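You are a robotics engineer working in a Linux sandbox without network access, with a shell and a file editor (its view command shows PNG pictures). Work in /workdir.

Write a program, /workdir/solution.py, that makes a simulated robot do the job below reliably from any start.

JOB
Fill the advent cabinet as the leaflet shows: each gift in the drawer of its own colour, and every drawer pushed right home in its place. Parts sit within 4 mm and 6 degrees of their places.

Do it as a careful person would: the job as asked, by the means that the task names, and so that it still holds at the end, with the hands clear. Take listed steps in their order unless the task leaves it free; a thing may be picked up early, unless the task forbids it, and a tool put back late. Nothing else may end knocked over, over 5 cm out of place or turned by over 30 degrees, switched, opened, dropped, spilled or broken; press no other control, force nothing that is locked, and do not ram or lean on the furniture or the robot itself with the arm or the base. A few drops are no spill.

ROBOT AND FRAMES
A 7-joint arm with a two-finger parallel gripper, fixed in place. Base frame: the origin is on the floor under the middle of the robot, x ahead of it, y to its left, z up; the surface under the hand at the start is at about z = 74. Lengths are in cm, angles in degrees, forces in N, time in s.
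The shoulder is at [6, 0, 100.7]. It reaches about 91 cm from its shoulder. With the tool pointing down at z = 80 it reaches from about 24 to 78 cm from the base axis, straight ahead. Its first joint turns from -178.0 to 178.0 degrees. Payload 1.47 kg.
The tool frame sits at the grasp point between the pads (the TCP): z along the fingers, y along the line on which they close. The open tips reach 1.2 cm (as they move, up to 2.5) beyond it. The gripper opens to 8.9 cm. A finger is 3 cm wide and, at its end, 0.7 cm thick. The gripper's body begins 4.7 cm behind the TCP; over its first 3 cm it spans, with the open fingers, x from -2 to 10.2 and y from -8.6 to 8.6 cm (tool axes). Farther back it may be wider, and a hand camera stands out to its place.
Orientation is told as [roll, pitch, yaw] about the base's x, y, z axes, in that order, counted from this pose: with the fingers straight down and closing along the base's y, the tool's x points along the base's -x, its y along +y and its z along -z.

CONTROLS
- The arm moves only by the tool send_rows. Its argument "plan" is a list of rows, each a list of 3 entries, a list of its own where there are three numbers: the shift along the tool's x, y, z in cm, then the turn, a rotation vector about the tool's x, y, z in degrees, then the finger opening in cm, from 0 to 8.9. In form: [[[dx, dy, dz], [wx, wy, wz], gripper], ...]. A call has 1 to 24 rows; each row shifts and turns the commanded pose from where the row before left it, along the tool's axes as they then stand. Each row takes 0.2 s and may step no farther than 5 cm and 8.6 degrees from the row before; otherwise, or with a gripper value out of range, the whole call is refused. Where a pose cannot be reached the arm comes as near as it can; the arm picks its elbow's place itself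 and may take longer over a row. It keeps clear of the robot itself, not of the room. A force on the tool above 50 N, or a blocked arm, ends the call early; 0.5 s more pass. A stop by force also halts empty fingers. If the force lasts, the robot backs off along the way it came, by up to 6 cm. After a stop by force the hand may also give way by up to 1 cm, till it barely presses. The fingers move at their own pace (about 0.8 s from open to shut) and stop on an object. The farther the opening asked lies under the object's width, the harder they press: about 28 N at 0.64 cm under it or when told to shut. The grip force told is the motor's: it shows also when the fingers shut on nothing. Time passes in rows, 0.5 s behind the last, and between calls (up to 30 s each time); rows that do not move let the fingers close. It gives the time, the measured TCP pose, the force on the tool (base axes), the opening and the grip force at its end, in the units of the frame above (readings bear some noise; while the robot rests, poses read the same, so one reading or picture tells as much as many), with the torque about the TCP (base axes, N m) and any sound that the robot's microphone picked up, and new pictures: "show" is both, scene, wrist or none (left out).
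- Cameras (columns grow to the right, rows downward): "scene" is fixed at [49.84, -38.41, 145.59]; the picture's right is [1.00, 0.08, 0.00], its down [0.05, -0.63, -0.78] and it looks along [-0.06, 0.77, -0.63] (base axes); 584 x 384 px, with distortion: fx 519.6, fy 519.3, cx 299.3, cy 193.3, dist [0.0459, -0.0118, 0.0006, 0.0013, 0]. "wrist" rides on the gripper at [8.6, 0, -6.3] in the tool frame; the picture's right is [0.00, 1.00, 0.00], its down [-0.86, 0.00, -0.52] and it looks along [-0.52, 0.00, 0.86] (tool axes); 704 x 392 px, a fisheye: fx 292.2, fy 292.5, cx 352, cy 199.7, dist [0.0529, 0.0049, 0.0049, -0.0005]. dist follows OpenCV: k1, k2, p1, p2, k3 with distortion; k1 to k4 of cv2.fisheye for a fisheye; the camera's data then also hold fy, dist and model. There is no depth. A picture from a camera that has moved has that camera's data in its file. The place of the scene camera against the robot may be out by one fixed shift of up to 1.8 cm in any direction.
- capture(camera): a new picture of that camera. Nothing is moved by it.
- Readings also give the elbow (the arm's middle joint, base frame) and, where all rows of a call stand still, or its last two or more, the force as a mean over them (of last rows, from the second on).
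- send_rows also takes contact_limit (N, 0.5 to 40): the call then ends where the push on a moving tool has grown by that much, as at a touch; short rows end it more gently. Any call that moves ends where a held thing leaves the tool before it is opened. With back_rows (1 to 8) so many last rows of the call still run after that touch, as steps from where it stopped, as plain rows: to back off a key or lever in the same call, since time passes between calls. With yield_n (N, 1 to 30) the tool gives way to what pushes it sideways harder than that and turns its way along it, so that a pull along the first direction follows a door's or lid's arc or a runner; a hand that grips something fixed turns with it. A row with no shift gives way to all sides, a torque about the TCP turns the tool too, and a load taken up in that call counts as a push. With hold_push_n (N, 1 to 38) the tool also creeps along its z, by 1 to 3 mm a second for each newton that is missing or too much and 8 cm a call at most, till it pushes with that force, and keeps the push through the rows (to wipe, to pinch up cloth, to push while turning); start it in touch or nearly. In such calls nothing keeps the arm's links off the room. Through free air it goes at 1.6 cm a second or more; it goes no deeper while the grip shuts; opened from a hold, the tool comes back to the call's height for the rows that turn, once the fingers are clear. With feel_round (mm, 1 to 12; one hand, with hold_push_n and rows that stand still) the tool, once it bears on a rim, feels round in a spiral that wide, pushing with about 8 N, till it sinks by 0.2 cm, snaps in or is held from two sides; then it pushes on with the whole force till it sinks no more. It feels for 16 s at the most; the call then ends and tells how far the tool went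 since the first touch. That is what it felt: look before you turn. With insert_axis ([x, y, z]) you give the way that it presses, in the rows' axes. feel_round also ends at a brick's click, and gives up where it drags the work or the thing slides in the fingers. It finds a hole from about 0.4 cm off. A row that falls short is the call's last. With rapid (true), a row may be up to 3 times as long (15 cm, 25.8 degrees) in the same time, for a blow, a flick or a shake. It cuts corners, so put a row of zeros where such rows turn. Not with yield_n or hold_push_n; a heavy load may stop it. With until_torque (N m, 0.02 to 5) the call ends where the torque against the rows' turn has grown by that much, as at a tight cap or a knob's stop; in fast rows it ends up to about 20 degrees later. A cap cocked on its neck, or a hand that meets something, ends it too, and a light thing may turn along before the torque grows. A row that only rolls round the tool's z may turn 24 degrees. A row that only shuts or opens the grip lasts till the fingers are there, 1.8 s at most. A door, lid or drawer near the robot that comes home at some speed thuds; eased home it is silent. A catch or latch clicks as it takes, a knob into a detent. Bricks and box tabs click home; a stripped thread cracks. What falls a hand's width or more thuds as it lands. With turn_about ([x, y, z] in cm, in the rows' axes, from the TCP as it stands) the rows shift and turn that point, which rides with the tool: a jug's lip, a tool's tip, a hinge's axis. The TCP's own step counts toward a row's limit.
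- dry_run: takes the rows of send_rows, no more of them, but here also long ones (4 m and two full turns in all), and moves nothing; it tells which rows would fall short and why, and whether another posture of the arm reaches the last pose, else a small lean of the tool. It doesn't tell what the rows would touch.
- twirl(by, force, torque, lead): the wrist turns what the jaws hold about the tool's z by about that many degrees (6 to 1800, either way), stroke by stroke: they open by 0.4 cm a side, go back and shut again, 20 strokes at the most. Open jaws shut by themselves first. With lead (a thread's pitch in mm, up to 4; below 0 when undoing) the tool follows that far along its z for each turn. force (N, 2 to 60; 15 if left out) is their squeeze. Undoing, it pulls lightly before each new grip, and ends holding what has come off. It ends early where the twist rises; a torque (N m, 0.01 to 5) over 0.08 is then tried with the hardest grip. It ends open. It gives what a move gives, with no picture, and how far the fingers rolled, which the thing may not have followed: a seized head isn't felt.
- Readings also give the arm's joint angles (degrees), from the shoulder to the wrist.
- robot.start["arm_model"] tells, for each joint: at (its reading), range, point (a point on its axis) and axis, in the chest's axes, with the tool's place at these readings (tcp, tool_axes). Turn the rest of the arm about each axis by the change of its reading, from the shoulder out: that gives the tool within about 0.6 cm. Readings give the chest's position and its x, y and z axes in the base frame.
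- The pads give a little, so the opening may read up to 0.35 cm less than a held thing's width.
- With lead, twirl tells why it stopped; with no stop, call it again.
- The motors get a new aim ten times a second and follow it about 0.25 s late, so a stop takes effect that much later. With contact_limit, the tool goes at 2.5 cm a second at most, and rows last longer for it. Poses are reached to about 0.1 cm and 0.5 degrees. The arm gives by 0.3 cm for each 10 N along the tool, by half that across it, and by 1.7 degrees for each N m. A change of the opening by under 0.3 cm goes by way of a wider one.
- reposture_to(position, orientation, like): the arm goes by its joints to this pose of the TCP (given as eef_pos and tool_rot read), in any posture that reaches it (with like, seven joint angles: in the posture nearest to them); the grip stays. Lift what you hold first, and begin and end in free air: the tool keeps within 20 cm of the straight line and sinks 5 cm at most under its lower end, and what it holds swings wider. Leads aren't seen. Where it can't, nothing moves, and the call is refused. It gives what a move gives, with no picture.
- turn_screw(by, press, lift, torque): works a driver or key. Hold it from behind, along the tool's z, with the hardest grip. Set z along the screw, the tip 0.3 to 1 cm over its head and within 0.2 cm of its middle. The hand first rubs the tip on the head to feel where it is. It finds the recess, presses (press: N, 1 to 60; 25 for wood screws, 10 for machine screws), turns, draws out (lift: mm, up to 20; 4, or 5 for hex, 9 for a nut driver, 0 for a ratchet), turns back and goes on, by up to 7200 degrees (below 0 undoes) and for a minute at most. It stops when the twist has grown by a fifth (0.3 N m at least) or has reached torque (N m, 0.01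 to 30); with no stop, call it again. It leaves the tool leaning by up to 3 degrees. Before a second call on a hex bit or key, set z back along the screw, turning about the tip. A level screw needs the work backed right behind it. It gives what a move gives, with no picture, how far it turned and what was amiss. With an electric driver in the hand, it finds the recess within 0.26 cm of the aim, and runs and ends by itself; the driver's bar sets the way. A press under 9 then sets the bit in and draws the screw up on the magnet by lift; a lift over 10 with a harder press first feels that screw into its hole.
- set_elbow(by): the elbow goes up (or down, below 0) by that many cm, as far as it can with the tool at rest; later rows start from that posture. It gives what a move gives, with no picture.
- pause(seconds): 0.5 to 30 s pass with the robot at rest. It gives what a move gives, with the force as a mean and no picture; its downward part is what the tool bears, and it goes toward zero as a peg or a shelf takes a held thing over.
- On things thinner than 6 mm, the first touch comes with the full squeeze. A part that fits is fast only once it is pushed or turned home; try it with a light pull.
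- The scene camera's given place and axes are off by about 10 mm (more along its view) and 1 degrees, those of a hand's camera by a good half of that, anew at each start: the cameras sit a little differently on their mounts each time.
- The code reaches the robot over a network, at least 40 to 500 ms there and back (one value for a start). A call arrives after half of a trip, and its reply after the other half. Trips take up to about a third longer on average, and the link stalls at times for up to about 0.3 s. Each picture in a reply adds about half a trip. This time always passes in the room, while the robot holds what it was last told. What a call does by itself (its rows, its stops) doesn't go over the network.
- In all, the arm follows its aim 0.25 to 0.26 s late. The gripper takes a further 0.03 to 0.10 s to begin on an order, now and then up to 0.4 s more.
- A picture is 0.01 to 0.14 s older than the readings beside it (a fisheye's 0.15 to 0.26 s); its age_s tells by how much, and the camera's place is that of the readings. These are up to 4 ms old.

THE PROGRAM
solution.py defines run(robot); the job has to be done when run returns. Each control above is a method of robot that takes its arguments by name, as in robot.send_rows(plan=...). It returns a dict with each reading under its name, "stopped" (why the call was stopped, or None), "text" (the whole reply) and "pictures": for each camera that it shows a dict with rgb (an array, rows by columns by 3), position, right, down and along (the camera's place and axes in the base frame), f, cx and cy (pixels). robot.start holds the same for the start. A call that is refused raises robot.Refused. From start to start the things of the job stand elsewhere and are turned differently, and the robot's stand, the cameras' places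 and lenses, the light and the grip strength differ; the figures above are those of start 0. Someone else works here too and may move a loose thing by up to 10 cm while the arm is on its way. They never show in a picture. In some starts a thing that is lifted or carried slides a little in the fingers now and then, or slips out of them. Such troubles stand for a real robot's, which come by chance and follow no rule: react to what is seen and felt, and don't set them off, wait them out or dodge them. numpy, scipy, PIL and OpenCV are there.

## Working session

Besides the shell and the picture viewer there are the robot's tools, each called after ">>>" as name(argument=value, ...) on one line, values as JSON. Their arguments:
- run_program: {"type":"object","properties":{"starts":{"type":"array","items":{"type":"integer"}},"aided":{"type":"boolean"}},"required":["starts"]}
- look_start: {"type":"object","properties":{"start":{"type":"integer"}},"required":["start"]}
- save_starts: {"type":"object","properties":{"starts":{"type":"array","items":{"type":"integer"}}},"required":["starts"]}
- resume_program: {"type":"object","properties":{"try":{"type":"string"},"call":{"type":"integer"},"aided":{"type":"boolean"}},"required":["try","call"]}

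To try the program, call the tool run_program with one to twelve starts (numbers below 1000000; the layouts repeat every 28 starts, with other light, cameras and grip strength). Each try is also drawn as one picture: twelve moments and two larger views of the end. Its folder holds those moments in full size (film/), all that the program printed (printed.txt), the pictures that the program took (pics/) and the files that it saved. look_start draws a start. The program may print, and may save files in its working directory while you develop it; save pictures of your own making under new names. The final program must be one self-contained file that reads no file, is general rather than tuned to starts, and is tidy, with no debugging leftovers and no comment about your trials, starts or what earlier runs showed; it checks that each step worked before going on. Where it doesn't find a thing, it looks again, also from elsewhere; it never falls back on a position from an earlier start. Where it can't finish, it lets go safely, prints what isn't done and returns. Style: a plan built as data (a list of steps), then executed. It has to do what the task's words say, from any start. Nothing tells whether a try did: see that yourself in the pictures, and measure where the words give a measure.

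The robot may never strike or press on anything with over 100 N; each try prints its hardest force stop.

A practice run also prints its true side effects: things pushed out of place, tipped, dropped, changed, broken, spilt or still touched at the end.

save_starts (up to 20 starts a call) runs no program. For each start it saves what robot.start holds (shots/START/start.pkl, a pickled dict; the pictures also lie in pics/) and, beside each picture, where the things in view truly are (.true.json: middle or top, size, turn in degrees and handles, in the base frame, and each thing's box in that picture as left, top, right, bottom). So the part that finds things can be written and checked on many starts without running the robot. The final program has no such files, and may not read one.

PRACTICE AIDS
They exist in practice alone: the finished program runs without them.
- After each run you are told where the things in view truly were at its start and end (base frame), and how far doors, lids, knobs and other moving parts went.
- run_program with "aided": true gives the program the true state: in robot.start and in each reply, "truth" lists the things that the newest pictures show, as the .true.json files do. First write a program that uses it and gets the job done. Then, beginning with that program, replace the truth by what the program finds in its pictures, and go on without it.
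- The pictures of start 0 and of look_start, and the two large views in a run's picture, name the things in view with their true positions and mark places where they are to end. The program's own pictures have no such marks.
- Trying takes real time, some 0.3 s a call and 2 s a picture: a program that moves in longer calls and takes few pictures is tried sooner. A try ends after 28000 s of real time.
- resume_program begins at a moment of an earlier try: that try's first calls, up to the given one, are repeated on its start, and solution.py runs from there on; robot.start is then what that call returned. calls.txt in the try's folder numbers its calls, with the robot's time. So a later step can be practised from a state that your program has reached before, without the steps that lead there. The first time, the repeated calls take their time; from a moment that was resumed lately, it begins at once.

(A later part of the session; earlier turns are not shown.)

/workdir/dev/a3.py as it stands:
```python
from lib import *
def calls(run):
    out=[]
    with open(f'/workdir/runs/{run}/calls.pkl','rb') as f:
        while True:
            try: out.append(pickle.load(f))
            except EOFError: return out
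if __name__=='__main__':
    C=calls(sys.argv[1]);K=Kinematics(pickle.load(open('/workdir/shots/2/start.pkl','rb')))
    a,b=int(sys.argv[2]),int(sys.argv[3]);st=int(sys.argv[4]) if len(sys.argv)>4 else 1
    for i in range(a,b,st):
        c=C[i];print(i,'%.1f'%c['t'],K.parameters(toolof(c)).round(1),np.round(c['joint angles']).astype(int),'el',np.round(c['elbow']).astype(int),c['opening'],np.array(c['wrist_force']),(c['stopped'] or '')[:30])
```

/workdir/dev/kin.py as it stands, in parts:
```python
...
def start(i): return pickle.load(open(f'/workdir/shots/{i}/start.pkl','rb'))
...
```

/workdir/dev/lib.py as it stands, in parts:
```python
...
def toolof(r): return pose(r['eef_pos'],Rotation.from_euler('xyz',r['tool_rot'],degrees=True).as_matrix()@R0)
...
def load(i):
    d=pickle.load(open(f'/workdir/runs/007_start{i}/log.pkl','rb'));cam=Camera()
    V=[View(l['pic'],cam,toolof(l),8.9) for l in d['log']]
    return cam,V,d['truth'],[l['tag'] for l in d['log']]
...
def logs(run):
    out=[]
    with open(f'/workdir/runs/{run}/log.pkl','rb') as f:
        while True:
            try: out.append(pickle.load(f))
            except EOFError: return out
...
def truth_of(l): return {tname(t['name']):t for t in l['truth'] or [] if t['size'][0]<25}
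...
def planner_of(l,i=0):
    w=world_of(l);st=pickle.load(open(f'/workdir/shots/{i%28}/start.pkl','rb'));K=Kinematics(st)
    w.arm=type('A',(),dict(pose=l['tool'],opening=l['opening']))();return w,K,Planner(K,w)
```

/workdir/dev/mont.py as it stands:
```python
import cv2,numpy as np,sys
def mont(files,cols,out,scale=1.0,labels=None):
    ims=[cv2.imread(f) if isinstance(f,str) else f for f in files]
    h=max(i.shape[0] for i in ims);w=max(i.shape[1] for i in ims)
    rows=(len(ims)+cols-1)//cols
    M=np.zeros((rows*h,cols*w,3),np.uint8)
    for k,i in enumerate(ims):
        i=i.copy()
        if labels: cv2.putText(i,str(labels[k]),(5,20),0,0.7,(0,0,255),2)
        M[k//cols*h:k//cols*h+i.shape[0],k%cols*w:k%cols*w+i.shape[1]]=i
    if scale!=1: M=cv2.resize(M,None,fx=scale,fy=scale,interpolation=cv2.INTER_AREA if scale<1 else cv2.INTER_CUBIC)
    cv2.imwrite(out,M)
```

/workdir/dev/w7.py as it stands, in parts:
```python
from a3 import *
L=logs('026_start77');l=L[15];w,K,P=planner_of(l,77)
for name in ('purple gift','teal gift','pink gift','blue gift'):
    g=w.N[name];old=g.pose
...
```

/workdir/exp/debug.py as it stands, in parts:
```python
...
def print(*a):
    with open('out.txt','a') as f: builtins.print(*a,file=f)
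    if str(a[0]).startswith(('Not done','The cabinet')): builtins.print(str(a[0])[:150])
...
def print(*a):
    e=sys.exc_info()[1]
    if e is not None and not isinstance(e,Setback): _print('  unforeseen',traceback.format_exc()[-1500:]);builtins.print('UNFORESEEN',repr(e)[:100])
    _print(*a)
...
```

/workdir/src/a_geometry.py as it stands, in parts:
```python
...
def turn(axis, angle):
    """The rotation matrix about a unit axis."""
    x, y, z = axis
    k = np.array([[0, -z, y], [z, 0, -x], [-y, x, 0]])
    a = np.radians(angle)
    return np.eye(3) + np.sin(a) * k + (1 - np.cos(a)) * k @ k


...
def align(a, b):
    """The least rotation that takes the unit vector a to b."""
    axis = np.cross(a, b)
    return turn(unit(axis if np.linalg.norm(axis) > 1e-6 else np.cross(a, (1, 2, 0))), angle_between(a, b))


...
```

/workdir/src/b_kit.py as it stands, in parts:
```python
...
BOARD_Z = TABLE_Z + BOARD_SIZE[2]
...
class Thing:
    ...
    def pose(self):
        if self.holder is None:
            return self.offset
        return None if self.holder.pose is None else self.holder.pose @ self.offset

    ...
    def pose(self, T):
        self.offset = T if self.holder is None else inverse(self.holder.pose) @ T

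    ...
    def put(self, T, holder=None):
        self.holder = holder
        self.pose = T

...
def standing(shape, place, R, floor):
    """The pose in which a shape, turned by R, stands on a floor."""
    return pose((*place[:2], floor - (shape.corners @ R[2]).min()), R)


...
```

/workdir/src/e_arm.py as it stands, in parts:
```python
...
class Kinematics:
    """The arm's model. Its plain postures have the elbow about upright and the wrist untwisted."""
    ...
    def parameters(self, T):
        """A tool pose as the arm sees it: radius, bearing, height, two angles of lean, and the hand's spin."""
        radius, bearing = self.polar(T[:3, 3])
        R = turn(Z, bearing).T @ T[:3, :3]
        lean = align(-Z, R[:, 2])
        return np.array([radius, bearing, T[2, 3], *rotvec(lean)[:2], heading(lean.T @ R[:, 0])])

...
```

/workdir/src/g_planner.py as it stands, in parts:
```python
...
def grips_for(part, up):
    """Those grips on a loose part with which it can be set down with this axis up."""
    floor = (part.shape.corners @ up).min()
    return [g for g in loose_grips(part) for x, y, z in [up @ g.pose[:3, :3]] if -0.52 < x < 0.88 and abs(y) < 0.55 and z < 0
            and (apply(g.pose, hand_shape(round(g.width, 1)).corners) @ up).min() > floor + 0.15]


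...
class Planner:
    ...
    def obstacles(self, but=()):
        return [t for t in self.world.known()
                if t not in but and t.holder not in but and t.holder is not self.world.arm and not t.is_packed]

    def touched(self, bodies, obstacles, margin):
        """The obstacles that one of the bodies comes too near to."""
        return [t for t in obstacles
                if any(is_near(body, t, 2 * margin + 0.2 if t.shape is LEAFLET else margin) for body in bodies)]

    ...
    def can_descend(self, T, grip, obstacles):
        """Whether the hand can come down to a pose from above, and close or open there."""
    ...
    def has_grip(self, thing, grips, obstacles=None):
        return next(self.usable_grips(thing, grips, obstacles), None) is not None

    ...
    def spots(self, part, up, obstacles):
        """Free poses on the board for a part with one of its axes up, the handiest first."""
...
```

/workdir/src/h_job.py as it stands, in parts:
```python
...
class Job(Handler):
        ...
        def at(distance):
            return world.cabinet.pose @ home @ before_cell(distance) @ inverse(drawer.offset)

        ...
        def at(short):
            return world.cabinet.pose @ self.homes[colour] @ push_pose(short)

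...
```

```bash
cd /workdir/dev; cat > w8.py <<'E'
from a3 import *
L=logs('026_start77');l=L[15];w,K,P=planner_of(l,77)
g=w.N['purple gift'];g.put(standing(g.shape,(20,50),turn(X,180),BOARD_Z))
fixed=[w.cabinet,w.leaflet]
for name,ob in (('all',P.obstacles([g])),('fixed',fixed)):
    up=turn(Z,60)@Y;G=grips_for(g,up)
    print(name,[(K.parameters(g.pose@x.pose).round()[3:],x.width.round(2),x.opening,P.can_descend(g.pose@x.pose,x,ob)) for x in G])
    n=Counter()
    for T in P.spots(g,up,ob):
        there=g.at(T);n['spots']+=1
        if P.touched([there],ob,1.2): continue
        n['free']+=1
        ok=[x for x in G if P.can_descend(T@x.pose,x,ob)]
        if ok:
            n['down']+=1
            if P.has_grip(there,grips_for(there,Z),ob): n['right']+=1
    print(n)
there=g.at(standing(g.shape,(20,50),align(Y,Z),BOARD_Z))
for x in grips_for(there,Z): print(K.parameters(there.pose@x.pose).round(),x.width.round(2),(there.pose@x.pose)[2,:3],x.pose[2,:3])
E
OMP_NUM_THREADS=1 timeout 500 python -u w8.py | cut -c1-320
```

```text
all [(array([-21., -21., 134.]), np.float64(2.6), np.float64(4.3), True), (array([-21., -21., 134.]), np.float64(2.6), np.float64(3.5), True), (array([-43., -42., -46.]), np.float64(2.6), np.float64(4.3), False), (array([-43., -42., -46.]), np.float64(2.6), np.float64(3.5), False)]
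Counter({'spots': 624, 'free': 586, 'down': 123, 'right': 6})
fixed [(array([-21., -21., 134.]), np.float64(2.6), np.float64(4.3), True), (array([-21., -21., 134.]), np.float64(2.6), np.float64(3.5), True), (array([-43., -42., -46.]), np.float64(2.6), np.float64(4.3), False), (array([-43., -42., -46.]), np.float64(2.6), np.float64(3.5), False)]
Counter({'spots': 960, 'free': 960, 'down': 601, 'right': 216})
[ 50.  74.  78.  17. -58.  16.] 2.63 [ 0.87 -0.   -0.5 ] [-0.5   0.   -0.87]
[ 50.  74.  78.  17. -58.  16.] 2.63 [ 0.87 -0.   -0.5 ] [-0.5   0.   -0.87]
[ 49.  75.  78.  -1. -64.  33.] 2.6 [ 0.75  0.5  -0.43] [-0.5   0.   -0.87]
[ 49.  75.  78.  -1. -64.  33.] 2.6 [ 0.75  0.5  -0.43] [-0.5   0.   -0.87]
[ 50.  73.  78.  35. -54.  -0.] 2.6 [ 0.75 -0.5  -0.43] [-0.5   0.   -0.87]
[ 50.  73.  78.  35. -54.  -0.] 2.6 [ 0.75 -0.5  -0.43] [-0.5   0.   -0.87]
```

```bash
cd /workdir/dev; for s in 103 111 109 110; do ls ../runs/027_start$s/pics | grep wrist.png | cut -c1-3 | sed 's/^0*//' | head -52 | tr '\n' ','; echo; done
```

```text
,4,8,10,13,15,18,21,27,37,49,59,61,69,74,87,97,101,117,119,132,139,147,156,165,173,182,184,191,194,207,213,226,234,241,242,248,251,264,268,270,282,284,295,301,310,311,317,321,332,338,341,
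,4,6,10,13,16,18,21,25,42,51,60,61,67,71,85,91,97,111,118,127,136,145,154,163,172,174,180,183,196,201,203,216,223,232,241,242,247,252,265,269,276,284,286,293,296,309,312,319,328,336,344,
,4,8,10,13,15,18,20,25,44,59,69,79,81,87,91,92,102,105,115,117,123,126,127,136,140,149,151,157,160,173,179,181,189,198,200,206,210,223,226,228,243,251,261,269,271,277,280,293,296,298,311,
,4,6,9,12,14,17,19,26,45,54,63,65,71,75,76,86,90,99,101,107,111,112,121,125,134,142,145,150,154,167,176,179,190,201,208,217,225,226,232,236,249,252,261,264,278,280,291,298,306,314,323,
```

```bash
cd /workdir/dev; cat > pm2.py <<'E'
import sys,cv2,glob
from mont import mont
ims=[];lab=[]
for a in sys.argv[1:]:
    run,ids=a.split(':')
    for i in eval(ids):
        ims.append(cv2.imread(f'/workdir/runs/{run}/pics/{i:03d}_wrist.png')[130:290,282:422]);lab.append(i)
mont(ims,9,'/tmp/v.png',1,lab)
E
python pm2.py 027_start103:[132,139,147,156,165,173,182,184,191] 027_start111:[111,118,127,136,145,154,163,172,180] 027_start109:[59,69,79,87,91,102,115,123,126] 027_start110:[45,54,63,71,75,86,99,107,111]
```

```text
(no output)
```

View /tmp/v.png

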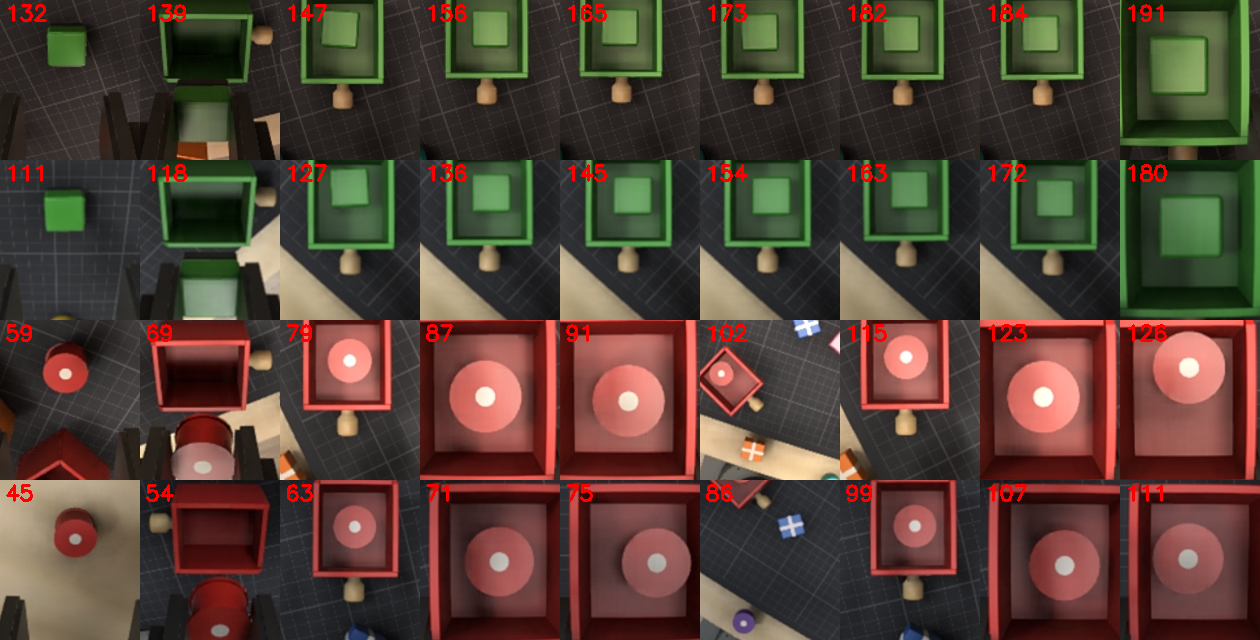

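```bash
cd /workdir/dev; cat > w9.py <<'E'
from a3 import *
R=pickle.load(open('/tmp/w2.pkl','rb'));K=Kinematics(pickle.load(open('/workdir/shots/2/start.pkl','rb')))
ev=[];N=Counter();big=Counter()
for c,r in R.items():
    for run,rows in r:
        for a,b in zip(rows,rows[1:]):
            if b[3]=='slide_in' and a[3]=='slide_in' and b[5]-a[5]<3:
                d=np.hypot(*(b[1]-a[1])[:2]);key=tuple(b[4][-2:]);N[key]+=1
                if d>.24: big[key]+=1;ev.append((run,c,a,b))
print({k:(big[k],n) for k,n in N.items()})
cache={}
for run,c,a,b in sorted(ev,key=lambda e:e[0]):
    if run not in cache: cache={run:calls(run)}
    C=cache[run];A,B=C[b[5]-1],C[b[5]]
    print(run,c,b[4][-2:],(b[1]-a[1])[:2],'dt %.1f'%(B['t']-A['t']),K.parameters(toolof(A)).round().astype(int),K.parameters(toolof(B)).round().astype(int),np.round(A['joint angles'][2:]).astype(int),np.round(B['joint angles'][2:]).astype(int),truth_of(B)[c+' drawer']['tilt'])
E
OMP_NUM_THREADS=1 timeout 500 python -u w9.py | cut -c1-520 | head -40
```

```text
{('travel', 'move'): (6, 378), ('pick', 'move'): (1, 120), ('look', 'picture'): (0, 211), ('try_cell', 'move'): (0, 538), ('try_cell', 'settle'): (0, 103), ('let_go', 'set_grip'): (0, 194), ('move', 'set_grip'): (0, 1)}
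022_start28 teal ['travel', 'move'] [-0.03  0.82] dt 6.5 [ 50  82  80  20 -22  42] [ 49  78  80  -3 -30  -6] [  24  135   60   17 -102] [  -5  127  121   -9 -104] 0
022_start41 red ['travel', 'move'] [0.25 0.62] dt 2.9 [ 68  35  80 -17 -25 -35] [ 62  32  83 -16 -26 -32] [-21  98 -17  19  58] [-26 115 -22  14  58] 0
022_start41 green ['travel', 'move'] [0.17 0.85] dt 3.0 [ 42   4  80  21 -22  43] [ 45   9  81  14 -27  28] [   0  148   74   22 -115] [   5  145   80   12 -102] 0
022_start52 teal ['travel', 'move'] [-0.15  0.4 ] dt 1.9 [ 48  60  81  -3 -30  -6] [ 49  61  82  -9 -29 -17] [ -1 136  92 -10 -74] [-47 140  62  -2 -27] 0
026_start61 teal ['travel', 'move'] [-0.18  0.67] dt 6.1 [ 47  58  80  20 -22  42] [ 52  64  80  -7 -29 -13] [  10  139   68   20 -109] [ 24 121 102 -23 -84] 0
026_start78 yellow ['pick', 'move'] [-0.08  0.5 ] dt 1.3 [ 49  20  78  -9 -28 -18] [ 49  20  80  -9 -28 -18] [-58 135 -81 -17 104] [-37 138 -75  -3  91] 0
026_start78 yellow ['travel', 'move'] [-0.24  0.05] dt 6.5 [ 45  21  80  21 -22  43] [ 42  50  86  -2 -30  -4] [   0  142   73   22 -113] [ 45 159  38  -1 -23] 1
```

```bash
cd /workdir; md5sum solution.py; wc -l src/* solution.py; ls runs | tail -15; ls dev exp
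```

```text
7ae7de8c060bef4f896594df6adcc2bf  solution.py
   178 src/a_geometry.py
    30 src/b2_hand.py
   166 src/b_kit.py
   315 src/c_vision.py
   251 src/d_search.py
   181 src/e_arm.py
   139 src/f_world.py
   344 src/g_planner.py
   677 src/h_job.py
  2281 solution.py
  4562 total
026_start78
026_start82
026_start83
027_start100
027_start101
027_start102
027_start103
027_start104
027_start105
027_start106
027_start107
027_start108
027_start109
027_start110
027_start111
dev:
F.pkl
P.pkl
a.txt
a1.py
a2.py
a3.py
a4.py
a5.py
a6.py
a7.py
b.txt
base.py
build.py
cal011.pkl
cal2.npy
cal2.pkl
col1.py
conf.py
data.py
dims.py
e1.py
ed.py
f1.txt
f2.txt
fake.py
fin.py
fit1.py
fit2.py
fit3.py
geo.py
kin.py
lf.py
lf2.py
lib.py
mkres.py
mont.py
p1.py
plotc.py
pm.py
pm2.py
pr.sh
samples.pkl
samples.py
sb.py
sc0.png
sc1.png
sc2.png
show.py
state0.pkl
state1.pkl
state10.pkl
state11.pkl
state12.pkl
state13.pkl
state14.pkl
state15.pkl
state16.pkl
state17.pkl
state18.pkl
state19.pkl
state2.pkl
state20.pkl
state21.pkl
state22.pkl
state23.pkl
state24.pkl
state25.pkl
state26.pkl
state27.pkl
state3.pkl
state4.pkl
state5.pkl
state6.pkl
state7.pkl
state8.pkl
state9.pkl
states.py
t.png
t1.py
t10.py
t11.py
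t12.py
t13.py
t14.py
t15.py
t16.py
t17.py
t18.py
t19.py
t2.py
t20.py
t21.py
t22.py
t23.py
t3.py
t4.py
t5.py
t6.py
t7.py
t8.py
t9.py
top.py
u1.py
u2.py
u3.py
u4.py
u5.py
u6.py
u7.py
u8.py
unused.py
v1.py
w1.py
w2.py
w3.py
w4.py
w5.py
w6.py
w7.py
w8.py
w9.py
wr0.png
wr1.png
wr2.png

exp:
_state.py
common.py
debug.py
e1.py
e2.py
e3.py
flip.py
resume.py
survey_only.py
tip.py
```

```bash
cd /workdir; cat src/g_planner.py
```

```text
# ---------------------------------------------------------------- planning grips and ways

HOVER = 7.0            # the hand looks at a thing from this far over its grip
LIFT = 1.8             # a thing is lifted this far, and higher only where its way needs it
FRONT_PITCH = 30.0     # the hand's lean while it works at the cabinet's front
LOOK_GAP = 3.5         # a held drawer waits this far before its cell while the camera takes aim
SLIDE_IN = 3.6         # how far a drawer is slid into its cell before it is let go
GIFT_BITE = 0.7        # how much of a gift the fingertips cover to put it in
TIPS_IN_DRAWER = 0.6   # fingers that hold a gift fit this far into a drawer
POURING_TILTS = (60, 75, 90, 100, 107, 113)
GIFT_BACK = 0.1        # a gift is put this far behind the middle, since it lags as its drawer is pushed home

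# The space that parts are kept out of where the cabinet is to stand.
CABINET_ROOM = Shape([box(both(15), (-2, 16), (0, 12))], 2.0)

Grip = namedtuple("Grip", "pose width opening")
Move = namedtuple("Move", "grip target")
Pouring = namedtuple("Pouring", "way landing room crowd")

# Grips on a loose part: the hand's pitch, and how far the fingertips' middle is off the part's along z and x.
BITES = [(0, 0.3, 0), (15, 0.3, 0.4), (-15, 0.3, -0.4), (30, 0.3, 0.8), (0, -0.25, 0), (-30, 0.3, -0.8),
         (45, 0.3, 1.1), (60, -0.35, 0.25), (-30, -0.35, 0.25)]


def above(T, height=None):
    """The pose over a grip from which the hand looks and comes down; the gable's grip is high already."""
    height = height or (HOVER if T[2, 3] < BOARD_Z + 12 else HOVER - 2)
    back = Z - T[:3, 2]
    return shifted(T, back * height / back[2])


def grips_at(tips, R, width):
    """A grip with the middle of the fingertips at a place, for a roomy and for a narrow approach."""
    T = pose(tips - R[:, 2] * tip_reach(width), R)
    return [Grip(T, width, round(width + room, 1)) for room in (1.7, 0.9)]


def width_along(shape, axis):
    return np.ptp(shape.body_corners @ axis)


def loose_grips(part):
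    """Grips on a part however it lies, in its own frame."""
    up = part.pose[2, :3]
    axes = [X, Y, Z]
    if part.shape in (REEL, POT):
        first = heading(up) + 90
        axes = [turn(Z, first + a) @ X for a in range(0, 180, 30)] + [Z]
    grips = []
    for y in [sign * axis for axis in axes for sign in (1, -1) if abs(axis @ up) < 0.55]:
        z = unit(y * (y @ up) - up)
        for pitch, deep, aside in BITES:
            R = np.array([np.cross(y, z), y, z]).T @ turn(Y, pitch)
            over_knob = part.shape is DRAWER and y[1] != 0
            tips = Z * 0.4 if over_knob else R @ (aside, 0, deep)
            grips += grips_at(tips, R, width_along(part.shape, y))
    return grips


def grips_for(part, up):
    """Those grips on a loose part with which it can be set down with this axis up."""
    floor = (part.shape.corners @ up).min()
    return [g for g in loose_grips(part) for x, y, z in [up @ g.pose[:3, :3]] if -0.52 < x < 0.88 and abs(y) < 0.55 and z < 0
            and (apply(g.pose, hand_shape(round(g.width, 1)).corners) @ up).min() > floor + 0.15]


def top_grips(gift):
    """Grips on the very top of an upright gift, across that side which goes along the drawer."""
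    step = {PARCEL: 180, CUBE: 90}.get(gift.shape, 30)
    tips = Z * (gift.shape.high[2] - GIFT_BITE)
    return [g for a in range(0, 360, step) for g in grips_at(tips, hand(a), width_along(gift.shape, hand(a)[:, 1]))]


def front_grips():
    """Grips on the front of a drawer's sides, which leave the rest free to go into a cell."""
    R = hand(90, FRONT_PITCH)
    w, d, h = DRAWER_SIZE
    corner = R[:, 0] * FINGER_HALF_WIDTH
    return grips_at(np.array([0, d / 2 - SLIDE_IN - 0.25 - corner[1], 0.4 - h / 2 + corner[2]]), R, w)


def pouring_grips():
    """Grips on a drawer from low in front, from which the hand can swing over and tip it out backward."""
    return grips_at(np.array([0, -1.2, 0]), hand(90, 60), DRAWER_SIZE[0])


def gable_grips():
    tips = np.array([0, BODY_DEPTH - GABLE_THICKNESS / 2, GABLE_TOP - 3.6])
    return [Grip(pose(tips - hand(a, p)[:, 2] * tip_reach(0.4), hand(a, p)), GABLE_THICKNESS, 3.0)
            for p in (0, 15, 30, 45) for a in (0, 180)]


def drop_poses():
    """The hand's poses, in a drawer's frame, at which it lets a gift go."""
    return [pose(Z * (DRAWER_SIZE[2] / 2 - TIPS_IN_DRAWER + tip_reach(2.5)), hand(a)) for a in (0, 180)]


def touch_grips(gift):
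    """Shut fingers on the top of a gift that stands in the middle of a drawer, in the drawer's frame."""
    top = seat(gift)[2, 3] + gift.shape.high[2]
    return [Grip(pose(Z * (top + tip_reach(0)), hand(a)), 0, 0) for a in range(0, 360, 90)]


def push_pose(short):
    """The hand's pose, in the frame of a drawer that is home, with the fingers so far short of its front."""
    R = hand(90, FRONT_PITCH)
    return pose(np.array([0, -DRAWER_SIZE[1] / 2 - short, 0.2]) - R @ (FINGER_HALF_WIDTH, 0, tip_reach(2.1)), R)


def before_cell(distance):
    """A drawer's pose, in the frame of its home, with its back so far before the cabinet's front."""
    return pose((0, -DRAWER_SIZE[1] - HOME_DEPTH - distance, 0.12))


def anywhere(*_):
    return True


class Planner:
    """Finds grips, spots and ways that the arm can reach without touching anything."""

    def __init__(self, kinematics, world):
        self.kinematics, self.world = kinematics, world
        self.failures = []

    def obstacles(self, but=()):
        return [t for t in self.world.known()
                if t not in but and t.holder not in but and t.holder is not self.world.arm and not t.is_packed]

    def touched(self, bodies, obstacles, margin):
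        """The obstacles that one of the bodies comes too near to."""
        return [t for t in obstacles
                if any(is_near(body, t, 2 * margin + 0.2 if t.shape is LEAFLET else margin) for body in bodies)]

    def hand_at(self, T, opening):
        return Thing("hand", hand_shape(round(opening, 1)), T=T)

    def is_clear(self, T, opening, obstacles, margin=0.3):
        body = self.hand_at(T, opening)
        floors = [t for t in (self.world.table, self.world.board) if t.pose is not None]
        return not self.touched([body], floors, 0.15) and not any(self.touched([body], [t], margin) for t in obstacles)

    def can_descend(self, T, grip, obstacles):
        """Whether the hand can come down to a pose from above, and close or open there."""
        if T[2, 2] > 0 or abs(self.kinematics.parameters(T)[5]) > 170 or self.kinematics.stretch(above(T)) > FULL_STRETCH:
            return False
        way = [T] + line(T, above(T), 2.4)
        margin = 0.15 + (grip.opening - grip.width) / 5
        if not (self.is_clear(T, grip.width, [], margin)
                and all(self.is_clear(P, grip.opening, obstacles, margin) for P in way)
                and self.is_clear(way[-1], grip.opening, obstacles, 1.0)):
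            return False
        postures = self.kinematics.track([way[-1], T])
        return postures is not None and all(joints[5] > 6 and abs(joints[6]) < 165 for joints in postures)

    def strain(self, T):
        """How awkward a pose is for the arm."""
        radius, _, _, roll, pitch, spin = self.kinematics.parameters(T)
        bearing = self.kinematics.polar(apply(T, (0, 0, -WRIST_LENGTH)))[1]
        return (np.hypot(roll, pitch) / 12 + (spin / 110) ** 4 + (max(0, abs(radius - 53) - 8) / 7) ** 2
                + max(0, bearing - 92) / 4)

    def failures_at(self, T):
        """How often things have gone wrong with the hand bound for about this pose."""
        return sum(np.allclose(T[:3, 3], F[:3, 3], atol=1) and apart(T, F)[1] < 20 for F in self.failures)

    def usable_grips(self, thing, grips, obstacles=None):
        """Those of the grips with which the hand can take a thing: the best first, those that have failed last."""
        obstacles = self.obstacles([thing]) if obstacles is None else obstacles
        now = self.kinematics.parameters(self.world.arm.pose)[5]

        def cost(grip):
            T = thing.pose @ grip.pose
            return (self.strain(T) + abs(self.kinematics.parameters(T)[5] - now) / 150 + 3 * self.failures_at(T)
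                    + 3 * (grip.opening - grip.width < 1.2) + 2 * (grip.width > 5) + abs(T[2, 1]) * 3)

        return (g for g in sorted(grips, key=cost) if self.can_descend(thing.pose @ g.pose, g, obstacles))

    def has_grip(self, thing, grips, obstacles=None):
        return next(self.usable_grips(thing, grips, obstacles), None) is not None

    def is_flat(self, part):
        """Whether a part stands level, well on the board or well beside it."""
        margins = board_margin(self.world.board, apply(part.pose, part.shape.body_corners))
        return part.tilt < 1 and (margins.min() > -0.45 * part.shape.radius or margins.max() < -0.4)

    def is_ready(self, part, obstacles):
        """Whether a gift can be picked, or a drawer be filled and picked, right where it stands."""
        if not self.is_flat(part):
            return False
        if part.shape is not DRAWER:
            return self.has_grip(part, top_grips(part), obstacles)
        drops = [Grip(T, 2.5, 3.4) for T in drop_poses()]
        return (self.has_grip(part, front_grips()[:1], obstacles) and self.has_grip(part, drops, obstacles)
                and not self.touched([part], obstacles, 1.0))

    def spots(self, part, up, obstacles):
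        """Free poses on the board for a part with one of its axes up, the handiest first."""
        board, shape = self.world.board, part.shape
        half = np.array(BOARD_SIZE[:2]) / 2 - shape.radius - 0.5
        places = apply(board.pose, [(x, y, 0) for x in np.linspace(*both(half[0]), 23)
                                    for y in np.linspace(*both(half[1]), 10)])
        room = np.min([t.shape.hull.distance(apply(inverse(t.pose), places + Z * 2)) - 3 * (t.shape.radius > 10)
                       for t in obstacles], axis=0) - shape.high[1]
        radius, bearing = np.transpose([self.kinematics.polar(p) for p in places])
        cost = (np.linalg.norm(places - part.place, axis=1) / 15 + (np.maximum(0, np.abs(radius - 53) - 4) / 5) ** 2
                + np.maximum(0, 5 - room) * 0.7 + np.maximum(0, bearing - 80) / 8)
        for failure in self.failures:
            cost += 1.5 * (np.linalg.norm((places - failure[:3, 3])[:, :2], axis=1) < 5)
        for i in [i for i in np.argsort(cost) if room[i] > 1.2][:120]:
            facing = self.kinematics.polar(places[i])[1] - 90
            for yaw in (0, 40, -40, 80, -80, 120, -120, 180):
                yield standing(shape, places[i], turn(Z, facing + yaw) @ align(up, Z), BOARD_Z)

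    def move_to_spot(self, part, up, accept, keep_clear=(), held_by=None):
        """A grip and a free spot, with this axis of the part up, that accept(part there, obstacles) agrees to."""
        obstacles = self.obstacles([part])
        grips = [held_by] if held_by else list(itertools.islice(self.usable_grips(part, grips_for(part, up)), 6))
        for target in self.spots(part, up, obstacles + list(keep_clear)) if grips else ():
            there = part.at(target)
            if not self.touched([there], obstacles + list(keep_clear), 1.2):
                grip = next((g for g in grips if self.can_descend(target @ g.pose, g, obstacles)), None)
                if grip and accept(there, obstacles):
                    return Move(grip, target)
        return None

    def relocation(self, part, keep_clear=()):
        """A move that makes a part ready, or brings it nearer to that. A toppled one is turned a quarter at a time."""
        axis = upward_axis(part)

        def can_be_righted(there, obstacles):
            return self.has_grip(there, grips_for(there, Z), obstacles)

        if axis[2] > 0:
            aims = [(Z, self.is_ready), (Z, anywhere)]
        elif axis[2] < 0:
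            aims = [(turn(Z, a) @ Y, can_be_righted) for a in range(0, 360, 30 if part.shape in (REEL, POT) else 90)]
        else:
            aims = [(Z, self.is_ready), (axis, can_be_righted)]
        aims.append((part.pose[2, :3], anywhere))
        return next(filter(None, (self.move_to_spot(part, *aim, keep_clear) for aim in aims)), None)

    def pouring(self, drawer, grip):
        """How to tip a drawer out just over the board with the fewest parts in the way; None if there is no spot."""
        fixed = [t for t in self.obstacles() if t.shape in (CABINET, LEAFLET)]
        taking = [drawer, self.hand_at(drawer.pose @ grip.pose, grip.opening)]
        others, options = [t for t in self.world.loose() if t is not drawer], []
        for spot in self.spots(drawer, Z, fixed):
            landing = drawer.at(spot @ pose(Y * 3))
            if board_margin(self.world.board, landing.place) > 3 and not self.touched([landing], taking + fixed, 0.5):
                way = [standing(DRAWER, spot[:3, 3], spot[:3, :3] @ turn(X, -tilt), BOARD_Z + 0.3) @ grip.pose
                       for tilt in POURING_TILTS]
                room = [drawer.at(spot), landing, *(self.hand_at(T, grip.width) for T in way[::len(way) - 1])]
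                crowd = self.touched(room, others, 0.7)
                options.append(Pouring([above(way[0], 3), *way], landing.place, room + taking, crowd))
        return next((o for o in sorted(options, key=lambda o: len(o.crowd))
                     if self.kinematics.track(o.way) and all(self.is_clear(T, grip.width, fixed) for T in o.way)), None)

    def in_the_way(self, part):
        """The fewest things that must go for the hand to take a part, and the hand where it would grip."""
        fixed = [t for t in self.obstacles([part]) if t.shape in (CABINET, LEAFLET)]
        for standing_by in (fixed, [t for t in fixed if t.shape is LEAFLET]):
            options = []
            for grip in itertools.islice(self.usable_grips(part, loose_grips(part), standing_by), 20):
                T = part.pose @ grip.pose
                hands = [self.hand_at(P, grip.opening) for P in (T, shifted(T, Z * 3.5), above(T))]
                options.append((self.touched(hands, self.obstacles([part]), 1.0), hands))
            options = [(things, hands) for things, hands in options if things]
            if options:
                return min(options, key=lambda o: len(o[0]))
        return [], []

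    def lane(self, cabinet, home):
        """The hand's poses as it brings a drawer down before a cell, slides it in and pushes it home."""
        grip = front_grips()[0].pose
        way = [cabinet @ home @ before_cell(d) @ grip for d in (LOOK_GAP, 0.5, -SLIDE_IN)]
        return [shifted(way[0], Z * 4), *way, cabinet @ home @ push_pose(0)]

    def is_workable(self, T):
        """Whether a cabinet at this pose stands flat on the board with all of its cells in easy reach."""
        plinth = apply(T, CABINET.solids[0].corners)
        lanes = [self.lane(T, cell(column, row)) for column in (0, 3) for row in (0, 1)]
        leaflet = [t for t in self.obstacles() if t.shape is LEAFLET]
        return (board_margin(self.world.board, plinth).min() > -0.5 and angle_between(T[:3, 2], Z) < 1.5
                and abs(self.kinematics.parameters(lanes[0][1])[5] + self.kinematics.parameters(lanes[3][1])[5]) < 110
                and all(self.kinematics.track(way) and self.is_clear(way[-1], 6, leaflet) for way in lanes))

    def shut_in(self, cabinet):
        """The loose parts that a cabinet keeps the hand from."""
        leaflet = [t for t in self.obstacles() if t.shape is LEAFLET]
        return [part for part in self.touched([cabinet], self.world.loose(), 25)
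                if not self.has_grip(part, loose_grips(part), [cabinet, *leaflet])
                and self.has_grip(part, loose_grips(part), leaflet)]

    def cabinet_move(self, stuck=(), held_by=None):
        """A move that makes the cabinet workable, and the few parts that must go first; none of them is stuck."""
        cabinet, board = self.world.cabinet, self.world.board.pose
        if board[:2, 1] @ (board[:2, 3] - self.kinematics.shoulder[:2]) < 0:
            board = board @ pose(R=turn(Z, 180))
        fixed = [t for t in self.obstacles([cabinet]) if t.shape is LEAFLET]
        grips = [held_by] if held_by else list(self.usable_grips(cabinet, gable_grips(), fixed))
        options = []
        for x, y in itertools.product(range(-18, 19, 3), (6.5, 4, 1.5)):
            there = cabinet.at(board @ pose((x, y, BOARD_SIZE[2])))
            crowd = self.touched([there], self.world.loose(), 2.0)
            if not self.touched([there], fixed, 1.5) and not set(crowd) & set(stuck):
                options.append((len(crowd) + abs(x) / 9 + (6.5 - y) / 4, there, crowd))
        for _, there, crowd in sorted(options, key=lambda o: o[0]):
            grip = next((g for g in grips if self.can_descend(there.pose @ g.pose, g, fixed)), None)
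            if grip and self.is_workable(there.pose):
                crowd += [part for part in self.shut_in(there) if part not in crowd]
                if not set(crowd) & set(stuck):
                    return Move(grip, there.pose), crowd
        return None, []

    def route(self, goal, opening, load=None):
        """The lowest free way to a pose, as legs: straight up, across, and up or down. None if there is none."""
        start, obstacles = self.world.arm.pose, self.obstacles([load] if load else [])
        level = load is not None and load.shape in (DRAWER, CABINET)
        lowest = start[2, 3] if load else max(start[2, 3], goal[2, 3])
        for height in lowest + np.r_[0:8:1.5, 9:max(10, 112 - lowest):3]:
            A, B = (self.kinematics.raised(T, height) for T in (start, goal))
            legs = [line(start, A), self.kinematics.arc(A, B, level), line(B, goal)]
            way = [T for leg in legs for T in leg if gap(T, start) > 0.8] or [goal]
            if all(self.is_passable(T, opening, load, obstacles, start, goal) for T in way):
                postures = self.kinematics.track(way)
                if postures and all(self.forearm_is_clear(q) for q in postures[::2]):
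                    return legs
        return None

    def is_passable(self, T, opening, load, obstacles, start, goal):
        """Whether the hand and its load have room at a pose of a way; less will do near its ends."""
        aside = min(np.linalg.norm((T - E)[:2, 3]) + apart(T, E)[1] / 5 for E in (start, goal))
        margin = min(1.2, 0.1 + 0.4 * aside)
        if load and self.touched([load.at(T @ load.offset)], [*obstacles, self.world.board], margin):
            return False
        return self.is_clear(T, opening, obstacles, margin)

    def forearm_is_clear(self, joints):
        points = np.linspace(*self.kinematics.forward(joints)[1][[3, 5]], 8)
        return all(t.shape.hull.distance(apply(inverse(t.pose), points)).min() > 6.5
                   for t in self.obstacles() if t.shape in (CABINET, LEAFLET))
```

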